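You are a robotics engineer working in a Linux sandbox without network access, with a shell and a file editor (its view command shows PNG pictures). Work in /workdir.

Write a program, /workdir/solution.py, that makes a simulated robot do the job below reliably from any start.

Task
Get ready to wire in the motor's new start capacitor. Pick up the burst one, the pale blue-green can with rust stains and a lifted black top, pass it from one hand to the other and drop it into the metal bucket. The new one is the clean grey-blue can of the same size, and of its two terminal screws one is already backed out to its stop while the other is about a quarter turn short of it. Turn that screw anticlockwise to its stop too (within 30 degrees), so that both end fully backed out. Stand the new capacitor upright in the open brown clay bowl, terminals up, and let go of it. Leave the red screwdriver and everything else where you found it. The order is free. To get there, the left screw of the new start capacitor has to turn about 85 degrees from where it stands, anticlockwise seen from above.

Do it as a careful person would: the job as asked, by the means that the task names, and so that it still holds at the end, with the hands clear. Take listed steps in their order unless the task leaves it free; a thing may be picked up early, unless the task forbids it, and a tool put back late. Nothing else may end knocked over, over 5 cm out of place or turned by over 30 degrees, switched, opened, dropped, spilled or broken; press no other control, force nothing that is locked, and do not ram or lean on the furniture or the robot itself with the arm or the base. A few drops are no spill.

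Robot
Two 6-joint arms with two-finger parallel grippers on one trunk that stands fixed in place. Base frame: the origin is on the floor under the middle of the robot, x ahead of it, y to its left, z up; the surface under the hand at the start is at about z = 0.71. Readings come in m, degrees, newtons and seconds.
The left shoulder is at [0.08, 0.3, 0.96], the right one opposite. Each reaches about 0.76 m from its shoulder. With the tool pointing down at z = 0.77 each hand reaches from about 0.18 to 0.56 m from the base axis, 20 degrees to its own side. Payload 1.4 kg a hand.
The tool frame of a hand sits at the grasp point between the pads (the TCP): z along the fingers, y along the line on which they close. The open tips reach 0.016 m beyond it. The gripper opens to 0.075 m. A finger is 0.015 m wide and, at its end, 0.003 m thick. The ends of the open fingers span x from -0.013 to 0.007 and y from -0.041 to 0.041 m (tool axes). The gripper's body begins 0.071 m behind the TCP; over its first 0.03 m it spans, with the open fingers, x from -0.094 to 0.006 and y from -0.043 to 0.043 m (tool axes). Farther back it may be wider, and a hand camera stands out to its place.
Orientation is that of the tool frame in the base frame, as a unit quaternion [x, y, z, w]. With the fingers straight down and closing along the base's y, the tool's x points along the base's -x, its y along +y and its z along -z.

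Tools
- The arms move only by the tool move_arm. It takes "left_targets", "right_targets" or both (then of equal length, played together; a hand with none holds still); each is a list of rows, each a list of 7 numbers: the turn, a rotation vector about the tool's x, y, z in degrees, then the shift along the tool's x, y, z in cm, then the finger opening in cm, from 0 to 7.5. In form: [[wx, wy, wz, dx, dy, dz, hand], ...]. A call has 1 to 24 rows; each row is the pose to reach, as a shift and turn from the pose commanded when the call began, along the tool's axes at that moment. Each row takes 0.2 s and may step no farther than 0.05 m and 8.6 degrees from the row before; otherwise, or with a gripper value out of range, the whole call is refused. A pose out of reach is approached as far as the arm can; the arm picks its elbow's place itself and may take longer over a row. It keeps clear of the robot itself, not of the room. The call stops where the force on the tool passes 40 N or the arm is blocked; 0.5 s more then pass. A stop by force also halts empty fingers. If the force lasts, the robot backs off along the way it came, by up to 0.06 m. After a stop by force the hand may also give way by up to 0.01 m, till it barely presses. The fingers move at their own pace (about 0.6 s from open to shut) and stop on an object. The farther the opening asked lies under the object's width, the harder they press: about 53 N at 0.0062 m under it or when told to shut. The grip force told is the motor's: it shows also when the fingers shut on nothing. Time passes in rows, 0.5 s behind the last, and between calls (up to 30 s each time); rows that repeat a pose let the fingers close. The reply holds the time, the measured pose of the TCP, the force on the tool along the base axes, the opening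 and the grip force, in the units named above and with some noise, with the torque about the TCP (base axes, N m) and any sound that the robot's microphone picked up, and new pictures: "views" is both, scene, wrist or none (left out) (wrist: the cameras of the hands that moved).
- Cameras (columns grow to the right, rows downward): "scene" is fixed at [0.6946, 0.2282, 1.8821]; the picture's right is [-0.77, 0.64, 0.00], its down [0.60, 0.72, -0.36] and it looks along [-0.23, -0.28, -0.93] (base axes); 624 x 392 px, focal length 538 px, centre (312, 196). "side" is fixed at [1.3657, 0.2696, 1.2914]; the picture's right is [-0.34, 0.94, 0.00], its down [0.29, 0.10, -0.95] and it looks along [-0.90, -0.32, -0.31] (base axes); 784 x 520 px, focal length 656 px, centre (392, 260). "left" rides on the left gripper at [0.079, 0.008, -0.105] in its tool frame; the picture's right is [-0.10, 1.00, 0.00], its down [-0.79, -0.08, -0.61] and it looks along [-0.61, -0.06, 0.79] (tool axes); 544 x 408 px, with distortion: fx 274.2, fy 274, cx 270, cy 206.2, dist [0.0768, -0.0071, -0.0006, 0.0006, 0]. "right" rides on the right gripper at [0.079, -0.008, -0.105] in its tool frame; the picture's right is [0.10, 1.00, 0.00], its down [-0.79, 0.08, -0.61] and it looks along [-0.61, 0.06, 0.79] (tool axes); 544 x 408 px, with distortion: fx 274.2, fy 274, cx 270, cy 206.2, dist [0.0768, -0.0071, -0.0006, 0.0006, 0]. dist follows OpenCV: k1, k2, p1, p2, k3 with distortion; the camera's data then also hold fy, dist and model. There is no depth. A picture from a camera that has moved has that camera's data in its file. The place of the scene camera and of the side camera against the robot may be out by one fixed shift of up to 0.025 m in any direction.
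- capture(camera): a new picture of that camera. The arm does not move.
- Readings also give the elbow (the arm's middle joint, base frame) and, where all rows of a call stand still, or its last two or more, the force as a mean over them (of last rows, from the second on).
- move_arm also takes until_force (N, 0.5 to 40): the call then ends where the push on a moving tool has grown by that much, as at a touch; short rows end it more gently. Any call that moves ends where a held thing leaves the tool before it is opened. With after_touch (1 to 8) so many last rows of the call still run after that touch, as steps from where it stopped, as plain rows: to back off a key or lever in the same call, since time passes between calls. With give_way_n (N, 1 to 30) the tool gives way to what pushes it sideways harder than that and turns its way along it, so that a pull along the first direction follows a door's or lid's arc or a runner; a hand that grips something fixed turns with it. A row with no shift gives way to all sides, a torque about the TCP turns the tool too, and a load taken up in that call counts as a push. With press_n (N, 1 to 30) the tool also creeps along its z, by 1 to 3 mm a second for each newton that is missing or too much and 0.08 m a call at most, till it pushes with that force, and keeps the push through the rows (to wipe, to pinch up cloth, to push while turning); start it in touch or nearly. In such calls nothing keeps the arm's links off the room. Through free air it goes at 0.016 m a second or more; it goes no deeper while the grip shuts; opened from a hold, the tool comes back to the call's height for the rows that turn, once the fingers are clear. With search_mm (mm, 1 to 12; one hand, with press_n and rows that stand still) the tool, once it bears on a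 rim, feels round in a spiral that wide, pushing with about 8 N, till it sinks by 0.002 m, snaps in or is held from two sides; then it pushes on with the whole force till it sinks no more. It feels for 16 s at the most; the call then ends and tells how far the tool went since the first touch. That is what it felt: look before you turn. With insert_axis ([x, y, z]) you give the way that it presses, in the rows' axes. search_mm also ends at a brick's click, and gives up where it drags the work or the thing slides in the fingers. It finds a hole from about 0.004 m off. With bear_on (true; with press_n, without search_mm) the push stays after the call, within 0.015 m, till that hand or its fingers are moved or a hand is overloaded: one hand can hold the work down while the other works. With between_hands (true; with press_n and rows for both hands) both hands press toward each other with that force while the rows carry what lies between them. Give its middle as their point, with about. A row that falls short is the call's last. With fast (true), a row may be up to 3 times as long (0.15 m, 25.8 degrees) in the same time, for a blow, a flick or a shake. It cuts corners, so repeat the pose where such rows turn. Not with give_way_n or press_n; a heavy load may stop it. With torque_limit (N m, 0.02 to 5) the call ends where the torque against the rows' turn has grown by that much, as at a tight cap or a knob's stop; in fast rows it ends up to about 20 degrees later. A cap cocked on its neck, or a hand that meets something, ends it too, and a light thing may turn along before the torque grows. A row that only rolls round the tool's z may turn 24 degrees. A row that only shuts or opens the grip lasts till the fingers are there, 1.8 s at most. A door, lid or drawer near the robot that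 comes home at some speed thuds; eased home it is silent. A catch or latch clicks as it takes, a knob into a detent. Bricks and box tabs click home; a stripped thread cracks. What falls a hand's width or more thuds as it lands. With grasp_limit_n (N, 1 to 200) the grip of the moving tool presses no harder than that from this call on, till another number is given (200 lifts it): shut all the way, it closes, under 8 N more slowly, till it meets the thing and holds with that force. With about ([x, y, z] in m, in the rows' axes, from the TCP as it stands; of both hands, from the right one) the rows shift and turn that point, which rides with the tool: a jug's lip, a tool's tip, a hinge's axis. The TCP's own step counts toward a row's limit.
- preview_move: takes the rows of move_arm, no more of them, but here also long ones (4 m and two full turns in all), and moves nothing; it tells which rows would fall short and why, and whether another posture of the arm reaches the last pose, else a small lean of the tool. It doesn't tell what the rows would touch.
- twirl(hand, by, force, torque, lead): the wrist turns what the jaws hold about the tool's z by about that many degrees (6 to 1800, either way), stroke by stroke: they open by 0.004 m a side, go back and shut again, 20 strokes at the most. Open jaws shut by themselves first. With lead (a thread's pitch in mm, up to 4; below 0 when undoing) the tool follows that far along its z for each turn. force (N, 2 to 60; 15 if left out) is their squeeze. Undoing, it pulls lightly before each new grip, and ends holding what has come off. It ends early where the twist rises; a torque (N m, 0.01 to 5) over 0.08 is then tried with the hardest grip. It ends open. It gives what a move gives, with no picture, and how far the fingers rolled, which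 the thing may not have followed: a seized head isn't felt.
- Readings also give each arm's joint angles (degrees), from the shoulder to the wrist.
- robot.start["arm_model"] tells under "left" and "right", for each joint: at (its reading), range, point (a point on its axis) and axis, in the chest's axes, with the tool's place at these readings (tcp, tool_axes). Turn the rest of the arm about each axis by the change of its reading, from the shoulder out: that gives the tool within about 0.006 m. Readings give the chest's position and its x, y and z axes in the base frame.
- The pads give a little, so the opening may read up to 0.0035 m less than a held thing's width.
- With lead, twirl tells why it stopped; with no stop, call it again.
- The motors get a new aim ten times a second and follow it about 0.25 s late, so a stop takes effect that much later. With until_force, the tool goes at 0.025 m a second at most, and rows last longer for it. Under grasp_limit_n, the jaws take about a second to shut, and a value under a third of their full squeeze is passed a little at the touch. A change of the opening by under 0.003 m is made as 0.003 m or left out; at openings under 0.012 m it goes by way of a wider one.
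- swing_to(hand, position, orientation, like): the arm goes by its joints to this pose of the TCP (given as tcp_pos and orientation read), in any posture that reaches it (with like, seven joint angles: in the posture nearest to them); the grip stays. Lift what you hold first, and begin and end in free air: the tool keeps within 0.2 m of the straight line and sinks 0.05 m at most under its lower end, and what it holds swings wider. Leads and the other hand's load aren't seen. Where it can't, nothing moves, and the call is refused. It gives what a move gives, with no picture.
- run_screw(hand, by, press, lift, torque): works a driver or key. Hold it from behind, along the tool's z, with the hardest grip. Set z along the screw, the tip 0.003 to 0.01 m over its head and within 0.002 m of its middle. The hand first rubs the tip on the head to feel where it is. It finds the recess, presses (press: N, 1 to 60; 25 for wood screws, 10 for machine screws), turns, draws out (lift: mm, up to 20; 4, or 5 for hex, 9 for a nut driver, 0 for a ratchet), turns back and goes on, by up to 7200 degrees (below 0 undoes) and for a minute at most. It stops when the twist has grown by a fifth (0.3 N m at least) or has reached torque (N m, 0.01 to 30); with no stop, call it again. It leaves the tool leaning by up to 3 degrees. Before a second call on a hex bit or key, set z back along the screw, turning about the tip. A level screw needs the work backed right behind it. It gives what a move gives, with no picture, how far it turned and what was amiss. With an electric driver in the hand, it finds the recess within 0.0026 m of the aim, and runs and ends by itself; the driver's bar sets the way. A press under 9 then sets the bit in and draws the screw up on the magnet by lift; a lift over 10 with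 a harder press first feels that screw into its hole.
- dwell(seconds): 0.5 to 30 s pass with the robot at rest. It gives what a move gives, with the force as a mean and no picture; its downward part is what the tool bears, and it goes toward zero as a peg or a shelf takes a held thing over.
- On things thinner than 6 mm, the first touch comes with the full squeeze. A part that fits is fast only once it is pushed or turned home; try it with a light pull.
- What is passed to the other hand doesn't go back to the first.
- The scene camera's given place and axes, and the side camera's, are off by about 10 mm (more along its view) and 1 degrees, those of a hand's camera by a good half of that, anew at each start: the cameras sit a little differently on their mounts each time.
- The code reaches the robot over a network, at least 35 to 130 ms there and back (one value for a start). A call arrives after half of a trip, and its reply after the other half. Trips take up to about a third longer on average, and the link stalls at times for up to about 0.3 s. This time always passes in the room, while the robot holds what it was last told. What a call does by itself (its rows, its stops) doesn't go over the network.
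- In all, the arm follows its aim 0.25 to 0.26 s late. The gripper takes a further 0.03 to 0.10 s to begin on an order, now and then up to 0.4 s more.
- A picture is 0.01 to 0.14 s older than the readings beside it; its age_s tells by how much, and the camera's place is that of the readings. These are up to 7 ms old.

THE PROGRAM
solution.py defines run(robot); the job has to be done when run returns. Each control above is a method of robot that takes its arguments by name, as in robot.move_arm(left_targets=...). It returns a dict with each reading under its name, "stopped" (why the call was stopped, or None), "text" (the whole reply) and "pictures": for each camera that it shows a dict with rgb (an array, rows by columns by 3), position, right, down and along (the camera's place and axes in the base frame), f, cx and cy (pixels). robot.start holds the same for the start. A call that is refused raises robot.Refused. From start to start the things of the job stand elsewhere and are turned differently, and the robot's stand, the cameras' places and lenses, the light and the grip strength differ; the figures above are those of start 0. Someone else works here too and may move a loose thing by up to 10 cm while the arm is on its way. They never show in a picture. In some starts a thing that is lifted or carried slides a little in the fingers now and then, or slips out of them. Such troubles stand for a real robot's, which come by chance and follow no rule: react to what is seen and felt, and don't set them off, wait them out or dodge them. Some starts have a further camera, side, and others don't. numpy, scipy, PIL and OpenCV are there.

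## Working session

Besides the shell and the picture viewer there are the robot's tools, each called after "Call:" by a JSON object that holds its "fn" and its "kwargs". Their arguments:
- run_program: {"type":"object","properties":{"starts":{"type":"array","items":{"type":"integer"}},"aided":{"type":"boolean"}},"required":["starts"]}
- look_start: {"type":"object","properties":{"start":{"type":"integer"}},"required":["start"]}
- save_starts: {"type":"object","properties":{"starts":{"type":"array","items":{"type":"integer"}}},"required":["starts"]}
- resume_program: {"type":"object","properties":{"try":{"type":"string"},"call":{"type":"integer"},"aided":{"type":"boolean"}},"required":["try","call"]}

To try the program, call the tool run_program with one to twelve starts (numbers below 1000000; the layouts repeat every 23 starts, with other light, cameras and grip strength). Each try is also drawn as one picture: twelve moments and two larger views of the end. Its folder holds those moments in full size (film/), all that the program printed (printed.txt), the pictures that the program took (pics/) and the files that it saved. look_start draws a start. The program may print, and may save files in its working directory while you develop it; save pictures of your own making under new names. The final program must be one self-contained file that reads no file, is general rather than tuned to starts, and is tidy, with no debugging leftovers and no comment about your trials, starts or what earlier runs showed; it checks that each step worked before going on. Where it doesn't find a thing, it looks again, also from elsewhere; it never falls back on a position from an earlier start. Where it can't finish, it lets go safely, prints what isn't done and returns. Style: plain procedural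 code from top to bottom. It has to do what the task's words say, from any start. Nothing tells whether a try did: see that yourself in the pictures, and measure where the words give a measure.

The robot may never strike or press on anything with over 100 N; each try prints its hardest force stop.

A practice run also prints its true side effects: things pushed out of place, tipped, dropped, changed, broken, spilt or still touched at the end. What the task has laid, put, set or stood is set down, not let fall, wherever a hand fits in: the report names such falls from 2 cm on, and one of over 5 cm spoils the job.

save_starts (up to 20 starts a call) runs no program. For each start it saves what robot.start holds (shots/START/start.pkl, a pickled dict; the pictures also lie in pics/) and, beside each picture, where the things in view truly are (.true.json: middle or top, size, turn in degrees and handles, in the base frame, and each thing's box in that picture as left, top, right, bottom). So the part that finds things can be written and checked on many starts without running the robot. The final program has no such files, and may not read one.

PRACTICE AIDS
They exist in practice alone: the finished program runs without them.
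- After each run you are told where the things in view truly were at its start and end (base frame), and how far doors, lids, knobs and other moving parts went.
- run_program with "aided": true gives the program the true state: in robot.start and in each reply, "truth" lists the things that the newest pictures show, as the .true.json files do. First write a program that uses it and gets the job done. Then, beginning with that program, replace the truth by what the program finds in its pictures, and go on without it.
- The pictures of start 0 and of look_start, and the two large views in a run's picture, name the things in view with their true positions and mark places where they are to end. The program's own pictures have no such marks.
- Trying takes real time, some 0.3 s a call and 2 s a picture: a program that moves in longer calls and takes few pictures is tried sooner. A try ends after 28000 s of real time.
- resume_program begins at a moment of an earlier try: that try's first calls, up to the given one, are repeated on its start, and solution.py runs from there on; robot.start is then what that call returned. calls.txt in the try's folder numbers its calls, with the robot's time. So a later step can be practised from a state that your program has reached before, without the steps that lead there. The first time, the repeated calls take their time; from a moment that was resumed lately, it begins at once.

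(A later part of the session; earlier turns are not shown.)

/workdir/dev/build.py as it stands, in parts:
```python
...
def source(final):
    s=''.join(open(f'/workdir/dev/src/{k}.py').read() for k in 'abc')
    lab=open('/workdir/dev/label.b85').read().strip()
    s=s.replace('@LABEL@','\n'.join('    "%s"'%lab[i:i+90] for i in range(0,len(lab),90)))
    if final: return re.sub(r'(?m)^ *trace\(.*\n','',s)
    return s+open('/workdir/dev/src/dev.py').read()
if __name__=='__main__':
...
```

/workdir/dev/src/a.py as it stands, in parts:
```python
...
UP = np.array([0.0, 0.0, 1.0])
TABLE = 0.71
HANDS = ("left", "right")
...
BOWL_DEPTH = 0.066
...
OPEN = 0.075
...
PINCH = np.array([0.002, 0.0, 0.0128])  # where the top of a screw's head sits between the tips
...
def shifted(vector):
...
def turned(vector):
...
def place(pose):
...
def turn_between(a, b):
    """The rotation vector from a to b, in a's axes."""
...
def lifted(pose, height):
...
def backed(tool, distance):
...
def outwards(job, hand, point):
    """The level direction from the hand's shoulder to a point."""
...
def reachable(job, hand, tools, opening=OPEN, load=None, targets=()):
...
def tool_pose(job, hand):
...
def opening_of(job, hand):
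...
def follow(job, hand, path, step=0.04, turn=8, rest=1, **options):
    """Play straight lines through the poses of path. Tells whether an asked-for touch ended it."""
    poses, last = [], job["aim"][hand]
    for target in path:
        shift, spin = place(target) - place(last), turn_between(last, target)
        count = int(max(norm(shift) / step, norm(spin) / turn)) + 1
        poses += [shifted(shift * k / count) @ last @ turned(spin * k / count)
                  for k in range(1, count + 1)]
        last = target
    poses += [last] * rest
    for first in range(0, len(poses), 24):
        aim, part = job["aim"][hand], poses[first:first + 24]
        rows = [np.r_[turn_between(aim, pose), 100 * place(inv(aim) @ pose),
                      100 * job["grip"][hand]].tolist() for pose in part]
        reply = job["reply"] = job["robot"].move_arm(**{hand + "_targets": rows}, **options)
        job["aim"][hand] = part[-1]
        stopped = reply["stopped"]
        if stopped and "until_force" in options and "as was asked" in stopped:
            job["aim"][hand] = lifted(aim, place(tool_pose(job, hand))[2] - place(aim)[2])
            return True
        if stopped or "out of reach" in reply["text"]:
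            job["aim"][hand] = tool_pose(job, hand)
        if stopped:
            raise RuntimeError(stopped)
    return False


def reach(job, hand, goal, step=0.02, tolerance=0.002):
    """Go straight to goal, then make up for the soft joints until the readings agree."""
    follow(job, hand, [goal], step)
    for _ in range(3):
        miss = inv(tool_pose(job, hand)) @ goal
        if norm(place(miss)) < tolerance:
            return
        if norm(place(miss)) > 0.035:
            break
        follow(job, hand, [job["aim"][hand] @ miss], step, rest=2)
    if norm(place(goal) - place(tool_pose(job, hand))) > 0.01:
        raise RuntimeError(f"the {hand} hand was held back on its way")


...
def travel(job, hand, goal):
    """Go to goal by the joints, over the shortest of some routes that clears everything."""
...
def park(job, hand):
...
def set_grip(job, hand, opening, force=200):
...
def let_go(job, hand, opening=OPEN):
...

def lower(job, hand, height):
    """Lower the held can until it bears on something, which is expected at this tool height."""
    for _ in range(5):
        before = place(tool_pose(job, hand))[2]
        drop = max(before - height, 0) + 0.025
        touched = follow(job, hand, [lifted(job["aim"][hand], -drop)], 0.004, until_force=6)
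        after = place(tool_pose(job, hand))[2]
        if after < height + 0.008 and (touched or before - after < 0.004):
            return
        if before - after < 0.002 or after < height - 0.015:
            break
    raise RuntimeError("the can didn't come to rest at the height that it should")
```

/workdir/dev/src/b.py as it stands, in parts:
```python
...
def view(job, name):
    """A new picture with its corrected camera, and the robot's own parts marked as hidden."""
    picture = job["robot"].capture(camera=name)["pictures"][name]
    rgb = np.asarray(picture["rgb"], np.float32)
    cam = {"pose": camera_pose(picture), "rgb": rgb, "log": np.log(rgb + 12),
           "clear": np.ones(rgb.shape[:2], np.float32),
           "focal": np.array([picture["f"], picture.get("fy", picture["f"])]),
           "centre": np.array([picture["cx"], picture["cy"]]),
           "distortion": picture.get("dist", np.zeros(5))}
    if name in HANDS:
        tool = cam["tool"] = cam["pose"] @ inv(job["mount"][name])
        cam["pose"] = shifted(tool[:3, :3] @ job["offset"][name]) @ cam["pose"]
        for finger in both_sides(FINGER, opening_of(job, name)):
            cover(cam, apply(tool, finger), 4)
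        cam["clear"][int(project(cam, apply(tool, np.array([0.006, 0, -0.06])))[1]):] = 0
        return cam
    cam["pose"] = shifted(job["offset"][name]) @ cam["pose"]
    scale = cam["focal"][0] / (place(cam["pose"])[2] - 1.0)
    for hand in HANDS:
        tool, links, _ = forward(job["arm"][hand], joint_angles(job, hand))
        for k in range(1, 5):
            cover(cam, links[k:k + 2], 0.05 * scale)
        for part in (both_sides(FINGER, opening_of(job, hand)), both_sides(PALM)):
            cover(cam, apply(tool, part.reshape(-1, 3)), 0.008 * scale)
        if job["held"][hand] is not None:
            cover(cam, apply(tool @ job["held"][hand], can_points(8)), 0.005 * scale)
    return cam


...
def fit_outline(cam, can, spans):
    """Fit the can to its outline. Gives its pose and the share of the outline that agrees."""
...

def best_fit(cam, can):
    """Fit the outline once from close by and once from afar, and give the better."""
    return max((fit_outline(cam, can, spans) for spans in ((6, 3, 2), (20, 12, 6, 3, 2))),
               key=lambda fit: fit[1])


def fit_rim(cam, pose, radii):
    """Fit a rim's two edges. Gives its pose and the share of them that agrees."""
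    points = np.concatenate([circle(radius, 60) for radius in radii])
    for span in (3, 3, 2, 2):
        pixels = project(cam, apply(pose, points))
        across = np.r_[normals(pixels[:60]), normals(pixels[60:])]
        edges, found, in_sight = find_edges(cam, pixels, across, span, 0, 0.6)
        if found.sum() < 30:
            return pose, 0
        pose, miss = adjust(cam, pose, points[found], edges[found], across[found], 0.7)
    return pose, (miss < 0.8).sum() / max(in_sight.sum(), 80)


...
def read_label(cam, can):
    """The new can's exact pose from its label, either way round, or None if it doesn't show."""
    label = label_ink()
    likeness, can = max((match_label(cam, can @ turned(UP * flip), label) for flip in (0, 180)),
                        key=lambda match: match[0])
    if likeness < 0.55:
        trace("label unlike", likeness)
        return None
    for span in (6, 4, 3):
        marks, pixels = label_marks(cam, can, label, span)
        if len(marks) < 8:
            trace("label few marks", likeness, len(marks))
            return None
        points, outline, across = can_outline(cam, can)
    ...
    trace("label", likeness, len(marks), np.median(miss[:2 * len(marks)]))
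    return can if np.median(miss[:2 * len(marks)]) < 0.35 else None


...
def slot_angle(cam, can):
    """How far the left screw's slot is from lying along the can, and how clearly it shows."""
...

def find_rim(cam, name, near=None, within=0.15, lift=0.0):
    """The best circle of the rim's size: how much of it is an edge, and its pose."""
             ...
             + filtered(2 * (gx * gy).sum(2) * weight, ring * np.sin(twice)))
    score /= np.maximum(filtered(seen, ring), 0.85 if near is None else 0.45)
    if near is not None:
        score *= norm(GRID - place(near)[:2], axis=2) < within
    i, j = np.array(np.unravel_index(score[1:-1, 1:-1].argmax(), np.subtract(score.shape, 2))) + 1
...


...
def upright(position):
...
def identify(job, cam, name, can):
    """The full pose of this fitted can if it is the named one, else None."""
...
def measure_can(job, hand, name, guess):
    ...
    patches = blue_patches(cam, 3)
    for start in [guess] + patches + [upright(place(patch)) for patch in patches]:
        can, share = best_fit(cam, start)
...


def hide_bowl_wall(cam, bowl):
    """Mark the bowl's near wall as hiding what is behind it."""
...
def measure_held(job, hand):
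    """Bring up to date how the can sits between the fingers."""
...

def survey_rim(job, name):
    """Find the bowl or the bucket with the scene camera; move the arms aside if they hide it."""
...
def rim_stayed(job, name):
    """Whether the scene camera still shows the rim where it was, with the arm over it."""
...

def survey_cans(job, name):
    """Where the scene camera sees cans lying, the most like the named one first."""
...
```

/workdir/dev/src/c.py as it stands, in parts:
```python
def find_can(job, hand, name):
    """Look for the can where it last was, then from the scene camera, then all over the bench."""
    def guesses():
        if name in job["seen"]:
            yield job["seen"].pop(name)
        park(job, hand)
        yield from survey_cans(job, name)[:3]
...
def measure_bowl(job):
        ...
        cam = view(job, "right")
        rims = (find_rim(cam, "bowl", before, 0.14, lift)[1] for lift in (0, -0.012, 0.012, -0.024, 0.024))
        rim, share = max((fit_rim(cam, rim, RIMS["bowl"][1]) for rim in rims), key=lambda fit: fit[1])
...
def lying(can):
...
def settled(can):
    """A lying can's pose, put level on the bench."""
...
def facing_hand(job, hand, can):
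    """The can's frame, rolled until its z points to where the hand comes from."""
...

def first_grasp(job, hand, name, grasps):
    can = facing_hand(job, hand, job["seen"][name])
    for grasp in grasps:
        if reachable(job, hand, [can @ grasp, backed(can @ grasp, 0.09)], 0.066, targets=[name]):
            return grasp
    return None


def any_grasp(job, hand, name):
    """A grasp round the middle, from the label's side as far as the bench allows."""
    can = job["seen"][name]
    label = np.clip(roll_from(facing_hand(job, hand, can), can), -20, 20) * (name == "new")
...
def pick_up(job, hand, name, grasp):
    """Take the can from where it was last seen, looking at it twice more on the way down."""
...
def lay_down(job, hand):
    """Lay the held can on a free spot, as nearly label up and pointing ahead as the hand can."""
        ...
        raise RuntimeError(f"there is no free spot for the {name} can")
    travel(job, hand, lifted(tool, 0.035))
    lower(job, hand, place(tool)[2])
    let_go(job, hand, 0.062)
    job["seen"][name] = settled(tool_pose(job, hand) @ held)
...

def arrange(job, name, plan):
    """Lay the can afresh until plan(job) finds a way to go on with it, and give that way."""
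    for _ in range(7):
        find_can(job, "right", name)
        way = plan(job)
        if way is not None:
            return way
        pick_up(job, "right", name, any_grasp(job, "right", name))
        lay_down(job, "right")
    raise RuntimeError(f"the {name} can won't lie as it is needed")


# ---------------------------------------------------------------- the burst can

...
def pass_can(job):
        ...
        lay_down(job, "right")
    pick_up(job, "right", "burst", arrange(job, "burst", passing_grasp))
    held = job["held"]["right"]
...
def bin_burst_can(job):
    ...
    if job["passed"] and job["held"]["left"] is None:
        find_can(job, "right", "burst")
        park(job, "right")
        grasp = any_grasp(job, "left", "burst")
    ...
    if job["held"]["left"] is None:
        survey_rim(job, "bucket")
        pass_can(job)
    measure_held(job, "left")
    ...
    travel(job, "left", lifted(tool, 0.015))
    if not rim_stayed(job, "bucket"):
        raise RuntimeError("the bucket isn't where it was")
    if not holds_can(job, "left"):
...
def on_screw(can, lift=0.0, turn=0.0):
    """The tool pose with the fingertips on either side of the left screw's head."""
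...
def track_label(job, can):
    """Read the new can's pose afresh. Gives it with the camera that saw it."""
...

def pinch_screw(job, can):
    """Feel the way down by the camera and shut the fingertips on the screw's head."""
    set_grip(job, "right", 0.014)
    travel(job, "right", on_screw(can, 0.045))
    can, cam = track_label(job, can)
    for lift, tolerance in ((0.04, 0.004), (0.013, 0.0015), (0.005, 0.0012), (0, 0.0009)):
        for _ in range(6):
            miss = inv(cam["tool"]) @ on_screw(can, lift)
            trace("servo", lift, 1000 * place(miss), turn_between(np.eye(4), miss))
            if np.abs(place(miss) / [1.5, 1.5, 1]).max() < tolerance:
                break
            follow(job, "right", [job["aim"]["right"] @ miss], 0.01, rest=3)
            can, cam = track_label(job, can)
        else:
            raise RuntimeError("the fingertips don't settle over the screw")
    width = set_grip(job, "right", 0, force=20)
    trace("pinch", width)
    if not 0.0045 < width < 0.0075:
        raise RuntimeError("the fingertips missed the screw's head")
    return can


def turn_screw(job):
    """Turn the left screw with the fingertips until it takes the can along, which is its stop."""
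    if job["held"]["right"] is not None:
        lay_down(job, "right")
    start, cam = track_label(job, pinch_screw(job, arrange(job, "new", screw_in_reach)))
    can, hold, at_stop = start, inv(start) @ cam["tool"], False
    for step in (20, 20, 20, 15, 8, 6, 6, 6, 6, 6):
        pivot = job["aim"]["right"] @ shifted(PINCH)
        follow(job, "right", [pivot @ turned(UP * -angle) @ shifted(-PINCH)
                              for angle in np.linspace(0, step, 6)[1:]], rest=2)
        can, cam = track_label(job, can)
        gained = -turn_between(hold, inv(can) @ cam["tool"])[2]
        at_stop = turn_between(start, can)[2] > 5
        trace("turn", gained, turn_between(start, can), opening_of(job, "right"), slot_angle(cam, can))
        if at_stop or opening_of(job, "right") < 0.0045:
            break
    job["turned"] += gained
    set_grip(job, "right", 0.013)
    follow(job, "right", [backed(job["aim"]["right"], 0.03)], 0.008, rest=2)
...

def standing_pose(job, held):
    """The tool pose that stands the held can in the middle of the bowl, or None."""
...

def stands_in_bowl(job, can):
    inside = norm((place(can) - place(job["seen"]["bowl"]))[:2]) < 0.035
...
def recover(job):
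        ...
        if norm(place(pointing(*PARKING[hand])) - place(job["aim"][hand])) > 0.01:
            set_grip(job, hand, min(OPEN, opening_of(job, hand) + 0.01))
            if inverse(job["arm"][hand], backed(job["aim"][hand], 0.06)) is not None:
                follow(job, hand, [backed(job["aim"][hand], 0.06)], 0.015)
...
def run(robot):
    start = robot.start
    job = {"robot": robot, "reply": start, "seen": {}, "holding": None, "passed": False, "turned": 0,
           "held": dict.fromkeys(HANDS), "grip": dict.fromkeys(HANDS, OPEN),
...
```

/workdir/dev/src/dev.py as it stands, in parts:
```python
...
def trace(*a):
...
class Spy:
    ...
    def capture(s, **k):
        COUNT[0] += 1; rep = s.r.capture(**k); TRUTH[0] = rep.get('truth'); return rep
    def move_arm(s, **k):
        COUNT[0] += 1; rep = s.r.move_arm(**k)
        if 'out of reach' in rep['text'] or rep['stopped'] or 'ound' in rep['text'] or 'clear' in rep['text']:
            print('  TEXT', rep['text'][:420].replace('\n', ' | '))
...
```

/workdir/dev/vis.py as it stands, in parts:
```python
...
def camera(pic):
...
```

View /workdir/dev/m1.png

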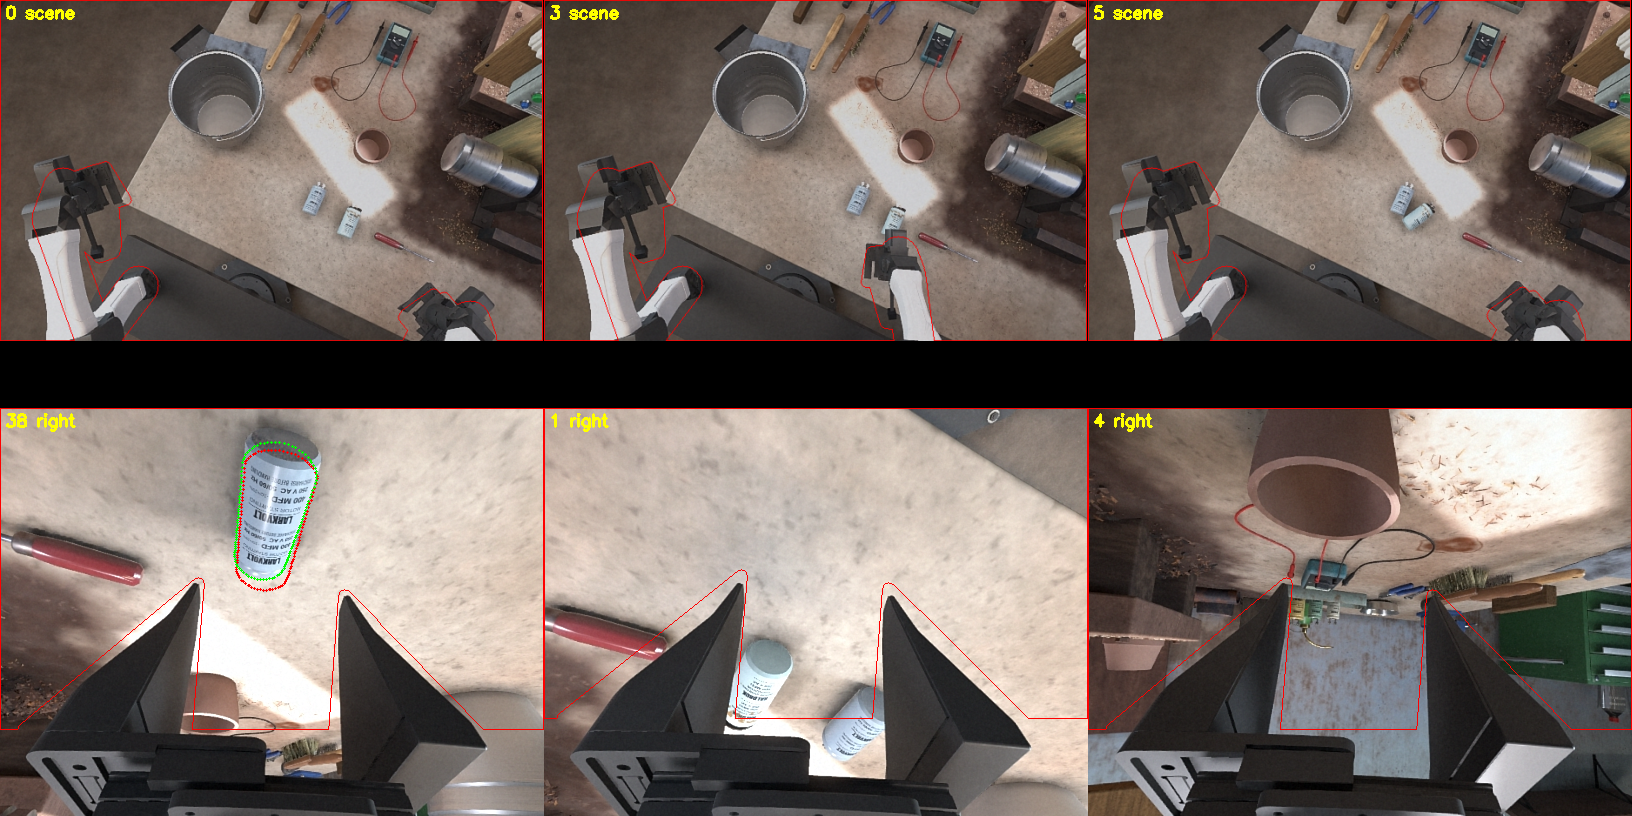

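```bash
cd /workdir; python3 - <<'E'
def cut(s,a,b,new):
    i=s.index(a); j=s.index(b,i) if b else len(s); return s[:i]+new+s[j:]
p='/workdir/dev/src/a.py'; s=open(p).read()
s=cut(s,'''        stopped = reply["stopped"]
''','def reach(','''        stopped = reply["stopped"]
        if stopped or "out of reach" in reply["text"]:
            job["aim"][hand] = tool_pose(job, hand)
        if stopped and "until_force" in options and "as was asked" in stopped:
            return True
        if stopped:
            raise RuntimeError(stopped)
    return False


''')
s=cut(s,'def lower(',None,'''def lower(job, hand, goal):
    """Lower the held can until it bears on something, which should be with the tool at goal."""
    for _ in range(7):
        before = tool_pose(job, hand)
        height = place(before)[2] - place(goal)[2]
        target = lifted(goal, 0.025 if height > 0.045 else min(height, 0) - 0.02)
        touched = follow(job, hand, [job["aim"][hand] @ inv(before) @ target], 0.004, until_force=6)
        left = place(tool_pose(job, hand))[2] - place(goal)[2]
        if left < 0.01 and (touched or height - left < 0.004):
            return
        if height - left < 0.002 or left < -0.015:
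            break
    raise RuntimeError("the can didn't come to rest at the height that it should")
''')
open(p,'w').write(s)

p='/workdir/dev/src/b.py'; s=open(p).read()
s=cut(s,'def best_fit(','def fit_rim(','''def best_fit(cam, can):
    """Fit the outline from close by and from afar, and give the best fit."""
    fits = [fit_outline(cam, can, (6, 3, 2))]
    if fits[0][1] < 0.9:
        fits += [fit_outline(cam, can @ shifted([x, 0, 0]), (20, 12, 6, 3, 2)) for x in (0, -0.014, 0.014)]
    return max(fits, key=lambda fit: fit[1])


''')
s=cut(s,'''    for start in [guess] + patches''','def hide_bowl_wall','''    fits = [best_fit(cam, start) for start in [guess] + patches + [upright(place(p)) for p in patches]]
    for can, share in sorted(fits, key=lambda fit: 3 * norm(place(fit[0]) - place(guess)) - fit[1]):
        if share > 0.6 and -0.01 < place(can)[2] - TABLE < 0.11:
            trace("outline", name, place(guess), place(can), share)
            can = identify(job, cam, name, can)
            if can is not None:
                return can
    return None


''')
s=s.replace('''        if len(marks) < 8:''','''        if len(marks) < 12:''').replace("< 0.35 else None","< 0.2 else None")
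s=s.replace("0.85 if near is None else 0.45","0.85 if near is None else 0.6")
s=cut(s,'def survey_rim(','def survey_cans(','''def sight_rim(job, name, near):
    """Look for the bowl or the bucket with the scene camera. Tells whether it showed clearly."""
    score, rim = find_rim(view(job, "scene"), name, near)
    trace("sight", name, score, place(rim))
    if score > 0.43:
        job["seen"][name] = rim
    return score > 0.43


def survey_rim(job, name):
    """Find the bowl or the bucket near where it was; else move the arms aside and look all over."""
    if name not in job["seen"] or not sight_rim(job, name, job["seen"][name]):
        for hand in HANDS:
            park(job, hand)
        if not any(sight_rim(job, name, near) for near in (job["seen"].get(name), None)):
            raise RuntimeError(f"the {name} can't be seen")
    return job["seen"][name]


''')
s=s.replace("def find_rim(cam, name, near=None, within=0.15, lift=0.0):","def find_rim(cam, name, near, lift=0.0):").replace("axis=2) < within","axis=2) < 0.125")
open(p,'w').write(s)

p='/workdir/dev/src/c.py'; s=open(p).read()
s=s.replace('find_rim(cam, "bowl", before, 0.14, lift)','find_rim(cam, "bowl", before, lift)')
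s=s.replace('''            yield job["seen"].pop(name)
''','''            yield job["seen"][name]
            del job["seen"][name]
''')
s=cut(s,'def first_grasp(','def any_grasp(','''def first_grasp(job, hand, name, grasps):
    """The first grasp that is clear of everything; else one that brushes only the other can."""
    can, grasps = facing_hand(job, hand, job["seen"][name]), list(grasps)
    for targets in ([name], ["new", "burst"]):
        for grasp in grasps:
            if reachable(job, hand, [can @ grasp, backed(can @ grasp, 0.09)], 0.066, targets=targets):
                return grasp
    return None


''')
s=s.replace('''    travel(job, hand, lifted(tool, 0.035))
    lower(job, hand, place(tool)[2])
''','''    travel(job, hand, lifted(tool, 0.035))
    lower(job, hand, tool)
''')
s=cut(s,'def arrange(','# -----','''def arrange(job, name, plan):
    """Lay the can, just found, afresh until plan(job) gives a way to go on with it."""
    for _ in range(7):
        way = plan(job)
        if way is not None:
            return way
        pick_up(job, "right", name, any_grasp(job, "right", name))
        lay_down(job, "right")
        find_can(job, "right", name)
    raise RuntimeError(f"the {name} can won't lie as it is needed")


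''')
s=s.replace('''    pick_up(job, "right", "burst", arrange(''','''    find_can(job, "right", "burst")
    pick_up(job, "right", "burst", arrange(''')
s=s.replace('''    if not rim_stayed(job, "bucket"):
''','''    sight_rim(job, "bucket", job["seen"]["bucket"])
    if norm(place(job["seen"]["bucket"]) - mouth) > 0.02:
''')
s=cut(s,'def pinch_screw(','def standing_pose(','''def pinch_screw(job, can):
    """Find the way down by the camera and shut the fingertips on the screw's head.

    Each correction comes down anew from above, so that the joints' friction acts the same way.
    """
    set_grip(job, "right", 0.014)
    travel(job, "right", on_screw(can, 0.045))
    can, cam = track_label(job, can)
    for lift, tolerance in ((0.025, 0.005), (0.008, 0.002), (0, [0.002, 0.002, 0.0009])):
        for _ in range(7):
            miss = inv(cam["tool"]) @ on_screw(can, lift)
            trace("servo", lift, 1000 * place(miss), turn_between(np.eye(4), miss))
            if (np.abs(place(miss)) < tolerance).all():
                break
            aim = job["aim"]["right"] @ miss
            follow(job, "right", [backed(aim, 0.018)] * 2 + [aim], 0.007, rest=2)
            can, cam = track_label(job, can)
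        else:
            raise RuntimeError("the fingertips don't settle over the screw")
    width = set_grip(job, "right", 0, force=30)
    trace("pinch", width)
    if not 0.0045 < width < 0.0075:
        raise RuntimeError("the fingertips missed the screw's head")
    return can


def turn_screw(job):
    """Turn the left screw with the fingertips until it takes the can along, which is its stop."""
    if job["held"]["right"] is not None:
        lay_down(job, "right")
    find_can(job, "right", "new")
    start, cam = track_label(job, pinch_screw(job, arrange(job, "new", screw_in_reach)))
    can, hold = start, inv(start) @ cam["tool"]
    for step in (20, 20, 20, 15, 10, 8, 7, 6, 6):
        pivot = job["aim"]["right"] @ shifted(PINCH)
        follow(job, "right", [pivot @ turned(UP * -angle) @ shifted(-PINCH)
                              for angle in np.linspace(0, step, 6)[1:]], rest=2)
        can, cam = track_label(job, can)
        job["turned"] -= turn_between(hold, inv(can) @ cam["tool"])[2]
        hold, followed = inv(can) @ cam["tool"], turn_between(start, can)[2] > 5
        trace("turn", job["turned"], turn_between(start, can), opening_of(job, "right"))
        if followed or opening_of(job, "right") < 0.0045:
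            break
    set_grip(job, "right", 0.013)
    follow(job, "right", [backed(job["aim"]["right"], 0.05)], 0.008, rest=2)
    can, cam = track_label(job, can)
    job["seen"]["new"] = settled(can)
    set_grip(job, "right", OPEN)
    slot, depth = slot_angle(cam, can)
    trace("slot", slot, depth, job["turned"])
    job["signs of stop"] += int(followed) + int(abs(slot) <= 15 and depth > 0.12)
    if job["signs of stop"] < (2 if job["turned"] > 60 else 4):
        raise RuntimeError("the screw doesn't show yet that it is at its stop")


''')
s=cut(s,'def stands_in_bowl(','# -----','''def stands_in_bowl(job):
    can = find_can(job, "right", "new")
    if lying(can):
        return False
    bowl = survey_rim(job, "bowl")
    trace("stands", place(can) - place(bowl), can[:3, 0])
    return norm((place(can) - place(bowl))[:2]) < 0.035 and can[2, 0] > np.cos(np.radians(14))


def over_bowl(job):
    """The pose that stands the can in the bowl, by a new look at how it is held."""
    measure_held(job, "right")
    tool = standing_pose(job, job["held"]["right"])[0]
    if tool is None:
        lay_down(job, "right")
        raise RuntimeError("the bowl can't be reached with this hold")
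    return tool


def put_in_bowl(job):
    survey_rim(job, "bowl")
    if job["held"]["right"] is None:
        pick_up(job, "right", "new", arrange(job, "new", standing_grasp))
    hover = lifted(over_bowl(job), BOWL_DEPTH + 0.045)
    travel(job, "right", shifted(-0.15 * outwards(job, "right", place(hover))) @ hover)
    survey_rim(job, "bowl")
    tool = over_bowl(job)
    travel(job, "right", lifted(tool, BOWL_DEPTH + 0.045))
    reach(job, "right", lifted(tool, BOWL_DEPTH + 0.015), 0.01, 0.004)
    lower(job, "right", over_bowl(job))
    can = tool_pose(job, "right") @ job["held"]["right"]
    view(job, "right")
    let_go(job, "right")
    job["seen"]["new"] = can
    follow(job, "right", [lifted(backed(job["aim"]["right"], 0.08), 0.01)], 0.012, rest=2)


def stand_new_can(job):
    """Stand the new can in the bowl, terminals up, and see that it stays so."""
    if job["held"]["right"] is not None or not stands_in_bowl(job):
        put_in_bowl(job)
        if not stands_in_bowl(job):
            raise RuntimeError("the new can doesn't stand in the bowl")
    park(job, "right")


''')
s=s.replace('''            set_grip(job, hand, min(OPEN, opening_of(job, hand) + 0.01))
''','''            if job["grip"][hand] == 0:
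                set_grip(job, hand, min(OPEN, opening_of(job, hand) + 0.007))
''')
s=s.replace('"turned": 0,','"turned": 0, "signs of stop": 0,')
s=s.replace('''    for hand in HANDS:
        park(job, hand)
    survey_rim(job, "bucket")
    calibrate''','''    survey_rim(job, "bucket")
    calibrate''')
open(p,'w').write(s)
p='/workdir/dev/src/dev.py'; s=open(p).read()
s=cut(s,"        if 'out of reach' in rep","        return rep\ndef follow","""        extra = [l for l in rep['text'].split('\\n') if not l.startswith(('clock', 'left_', 'right_', 'chest', 'right joints', 'left joints'))]
        if extra: print('  TEXT', ' | '.join(extra)[:330])
""")
open(p,'w').write(s)
E
python3 dev/build.py
```

```text
1400 lines
```

Call:
{"fn": "run_program", "kwargs": {"starts": [1,4]}}

```text
start 1: the program ran to its end; ended at 1422 s after 973 calls; force stops 0; side effects: clay dish was pushed out of place; picture: runs/014_start1/film.png
truly, at the start (base frame, m): burst start capacitor middle [0.511, -0.19, 0.735], turned -90.0 degrees; metal bucket middle [0.654, 0.366, 0.841], turned 28.0 degrees; left screw of the new start capacitor middle [0.583, -0.04, 0.737], turned to 1110.0 degrees (shut 0.0, open 1200.0); new start capacitor middle [0.529, -0.05, 0.735], turned -90.0 degrees; clay bowl middle [0.775, -0.154, 0.748], turned -62.0 degrees; red screwdriver middle [0.502, -0.397, 0.723], turned -90.0 degrees; metal bucket handle middle [0.697, 0.284, 0.946], turned to 93.0 degrees (shut 93.0, open -93.0); right screw of the new start capacitor middle [0.583, -0.059, 0.737], turned to 1200.0 degrees (shut 0.0, open 1200.0)
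truly, at the end (base frame, m): burst start capacitor middle [0.688, 0.409, 0.739], turned -106.0 degrees; metal bucket middle [0.662, 0.366, 0.841], turned 28.0 degrees; new start capacitor middle [0.392, -0.191, 0.735], turned -76.0 degrees; clay bowl middle [0.543, -0.362, 0.748], turned -73.0 degrees; red screwdriver middle [0.473, -0.398, 0.722], turned 171.0 degrees; right screw of the new start capacitor middle [0.447, -0.188, 0.737], turned to 1200.0 degrees (shut 0.0, open 1200.0)
truly, parts that move: left screw of the new start capacitor turns from 0 (shut) to 1200 (open) degrees: 1110 at the start, 1108.8 to 1200 on the way, 1199.9 at the end; metal bucket handle turns from 93 (shut) to -93 (open) degrees: 93 at the start, 93 to 93 on the way, 93 at the end; right screw of the new start capacitor turns from 0 (shut) to 1200 (open) degrees: 1200 at the start, 1200 to 1200 on the way, 1200 at the end; blue reset button slides from 0 (shut) to 6 (open) mm: -0 at the start, -0 to -0 on the way, -0 at the end; green start button slides from 0 (shut) to 6 (open) mm: -0 at the start, -0 to -0 on the way, -0 at the end; red stop button slides from 0 (shut) to 6 (open) mm: -0 at the start, -0 to -0 on the way, -0 at the end; meter dial turns from 0 (shut) to 135 (open) degrees: 0 at the start, 0 to 0 on the way, 0 at the end
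h<pick_up p [ 0.385 -0.191  0.735] err [-2.  1.  2.] [ 0.3  0.3 -0.2] F [-3.5, -1.0, 1.2] o 0.075 q [ 18.  37. 116.  17.  90.   4.]
  961 t1402.4 r set_grip<close_on p [ 0.385 -0.191  0.735] err [-1.  1.  2.] [ 0.1  0.3 -0.1] F [-2.5, -0.1, 0.9] o 0.0494 q [ 18.  37. 116.  17.  90.   3.]
  962 t1403.8 r rise<pick_up p [ 0.381 -0.193  0.781] err [-6. -1. -9.] [ 0.3  1.7 -0.3] F [2.0, 0.5, -3.5] o 0.0494 q [ 18.  30. 114.  27.  90.   3.]
  view 233 right (call 963)
    label 0.5807 33 0.1053
    held right 0.9722 [0.0005 0.0003 0.0027] [-0.9847  0.0003  0.1744] [ 0.0008 -0.      0.0023] [-0.9845  0.      0.1753]
  964 t1405.0 r travel<lay_down p [ 0.386 -0.19   0.774] err [1. 0. 2.] [-0.  -0.2  0.1] F [0.1, 0.1, -0.6] o 0.0494 q [ 18.  31. 114.  24.  91.   4.]
  TEXT stopped in row 13 (right hand): the force on the tool changed by as much as was asked; the commanded pose now lies on the row's line, as far along as the tool got
  965 t1408.2 r lower<lay_down p [ 0.383 -0.191  0.735] err [0. 0. 0.] [0. 0. 0.] F [0.4, 0.2, 0.1] o 0.0494 q [ 19.  37. 116.  17.  91.   4.]
  966 t1410.2 r set_grip<let_go p [ 0.382 -0.191  0.735] err [-2. -0.  0.] [ 0.   0.5 -0.1] F [-1.9, -0.7, 0.0] o 0.0624 q [ 19.  37. 116.  17.  91.   4.]
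  967 t1412.0 r lay_down<arrange p [ 0.37  -0.194  0.801] err [-2. -0. -3.] [ 0.   0.7 -0.1] F [1.7, 0.1, -1.5] o 0.0624 q [ 19.  25. 116.  30.  91.   4.]
  968 t1413.9 r set_grip<lay_down p [ 0.37  -0.194  0.801] err [-2. -0. -3.] [ 0.   0.7 -0.1] F [1.8, 0.8, -0.8] o 0.075 q [ 19.  25. 116.  30.  91.   4.]
  969 t1415.4 r travel<find_can p [ 0.354 -0.2    0.85 ] err [ 2.  1. -1.] [0.3 0.4 0.3] F [2.3, 1.4, 0.3] o 0.075 q [ 19.  12. 122.  32.  90.   0.]
  view 234 right (call 970)
    outline new [ 0.3815 -0.1907  0.735 ] [ 0.383  -0.1896  0.7345] 1.0
    label 0.9522 77 0.0543
    identify new 0.355 0.0038 True
    found new [ 0.3834 -0.1894  0.7327] [0.9666 0.2562 0.0058] [-0.0032 -0.0103  0.9999]
stand_new_can: the new can won't lie as it is needed
NOT done: the new capacitor stands in the bowl
  971 t1417.8 r recover<attempt p [ 0.337 -0.207  0.904] err [-1. -1. -5.] [0.2 1.2 0.3] F [2.1, 0.9, -2.3] o 0.075 q [ 19.   4. 118.  45.  90.   0.]
  972 t1419.5 r set_grip<recover p [ 0.337 -0.206  0.904] err [-1. -1. -5.] [0.2 1.2 0.2] F [-0.3, -0.8, -1.5] o 0.075 q [ 19.   4. 118.  45.  90.   0.]
  973 t1422.5 r travel<park p [ 0.298 -0.419  0.9  ] err [-2.  1.  0.] [ 0.5  0.  -0.3] F [-2.5, 2.8, -0.4] o 0.075 q [-26.  11. 111.  58.  90.  -1.]

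start 4: the program ran to its end; ended at 952 s after 585 calls; force stops 1, the hardest at 40 N; side effects: screwdriver was pushed out of place; clay dish was pushed out of place; picture: runs/014_start4/film.png
truly, at the start (base frame, m): burst start capacitor middle [0.511, -0.14, 0.735], turned -90.0 degrees; metal bucket middle [0.473, 0.268, 0.84], turned 69.0 degrees; new start capacitor middle [0.529, 0.0, 0.735], turned -90.0 degrees; clay bowl middle [0.735, -0.14, 0.748], turned 171.0 degrees; metal bucket handle middle [0.559, 0.234, 0.945], turned to 93.0 degrees (shut 93.0, open -93.0); red screwdriver middle [0.502, -0.347, 0.723], turned -90.0 degrees; right screw of the new start capacitor middle [0.583, -0.009, 0.737], turned to 1200.0 degrees (shut 0.0, open 1200.0)
truly, at the end (base frame, m): burst start capacitor middle [0.507, 0.281, 0.739], turned -95.0 degrees; metal bucket middle [0.474, 0.268, 0.84], turned 69.0 degrees; new start capacitor middle [0.385, -0.186, 0.735], turned -75.0 degrees; clay bowl middle [0.504, -0.367, 0.748], turned 159.0 degrees; red screwdriver middle [0.449, -0.34, 0.722], turned 155.0 degrees; metal bucket handle middle [0.56, 0.234, 0.945], turned to 93.0 degrees (shut 93.0, open -93.0)
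truly, parts that move: metal bucket handle turns from 93 (shut) to -93 (open) degrees: 93 at the start, 93 to 93 on the way, 93 at the end; right screw of the new start capacitor turns from 0 (shut) to 1200 (open) degrees: 1200 at the start, 1200 to 1200 on the way, 1200 at the end; left screw of the new start capacitor turns from 0 (shut) to 1200 (open) degrees: 1110 at the start, 1109.6 to 1200 on the way, 1200 at the end; blue reset button slides from 0 (shut) to 6 (open) mm: -0 at the start, -0 to -0 on the way, -0 at the end; red stop button slides from 0 (shut) to 6 (open) mm: -0 at the start, -0 to -0 on the way, -0 at the end; green start button slides from 0 (shut) to 6 (open) mm: -0 at the start, -0 to -0 on the way, -0 at the end
.3817 -0.1883  0.735 ] [ 0.3833 -0.189   0.7309] 1.0
    label 0.9421 77 0.0643
    identify new 0.3725 0.0035 True
  TEXT stops so far: 1, the hardest at 40 N
  575 t934.6 r reach<pick_up p [ 0.376 -0.194  0.779] err [-1. -3.  3.] [ 0.4 -0.4 -0.4] F [-3.2, 0.0, 0.8] o 0.0749 q [ 18.  30. 114.  28.  90.   3.]
  TEXT stops so far: 1, the hardest at 40 N
  576 t935.8 r reach<pick_up p [ 0.379 -0.192  0.776] err [-0. -3.  2.] [ 0.7 -0.8 -0.3] F [-3.7, -1.4, 1.1] o 0.0749 q [ 18.  32. 113.  28.  90.   3.]
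  view 144 right (call 577)
    outline new [ 0.3834 -0.189   0.7294] [ 0.3855 -0.1881  0.7316] 0.975
    label 0.9515 74 0.0626
    identify new 0.4104 0.0008 True
  TEXT stops so far: 1, the hardest at 40 N
  578 t938.1 r reach<pick_up p [ 0.386 -0.19   0.736] err [ 1. -1.  3.] [ 0.4 -0.8  0. ] F [-5.4, -1.5, 3.0] o 0.0749 q [ 18.  38. 113.  20.  90.   3.]
  TEXT stops so far: 1, the hardest at 40 N
  579 t939.3 r reach<pick_up p [ 0.384 -0.189  0.732] err [-0. -2.  2.] [ 0.3 -1.   0.1] F [-3.4, -0.1, 1.3] o 0.0749 q [ 18.  39. 113.  21.  89.   4.]
  TEXT stops so far: 1, the hardest at 40 N
  580 t941.3 r set_grip<close_on p [ 0.385 -0.189  0.733] err [ 1. -2.  2.] [ 0.5 -0.7  0.1] F [-0.7, -0.4, 1.5] o 0.0494 q [ 18.  40. 112.  21.  89.   4.]
  TEXT stops so far: 1, the hardest at 40 N | stopped in row 4 (right hand): the held thing left the tool; the commanded pose is now the measured one
  581 t943.1 r rise<pick_up p [ 0.383 -0.189  0.783] err [0. 0. 0.] [0. 0. 0.] F [-1.4, -0.3, -0.1] o 0.0 q [ 18.  32. 110.  31.  89.   3.]
stand_new_can: stopped in row 4 (right hand): the held thing left the tool; the commanded pose is now the measured one
NOT done: the new capacitor stands in the bowl
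  TEXT stops so far: 1, the hardest at 40 N
  582 t945.1 r set_grip<recover p [ 0.384 -0.189  0.783] err [ 0. -0.  0.] [ 0.  -0.   0.1] F [0.5, 0.4, 0.5] o 0.006 q [ 18.  32. 110.  31.  89.   3.]
  TEXT stops so far: 1, the hardest at 40 N
  583 t946.8 r recover<attempt p [ 0.373 -0.193  0.837] err [-4. -1. -6.] [0.  0.8 0. ] F [-0.3, -0.5, -1.0] o 0.006 q [ 18.  24. 108.  42.  89.   3.]
  TEXT stops so far: 1, the hardest at 40 N
  584 t949.0 r set_grip<recover p [ 0.374 -0.193  0.84 ] err [-3. -1. -3.] [0.  0.7 0.1] F [-0.5, 0.5, -1.7] o 0.0749 q [ 18.  24. 107.  43.  89.   3.]
  TEXT stops so far: 1, the hardest at 40 N
  585 t951.7 r travel<park p [ 0.302 -0.42   0.897] err [ 2.  0. -3.] [-0.1 -0.1  0.2] F [7.1, -2.1, 0.9] o 0.0749 q [-26.  12. 110.  57.  90.  -1.]
```

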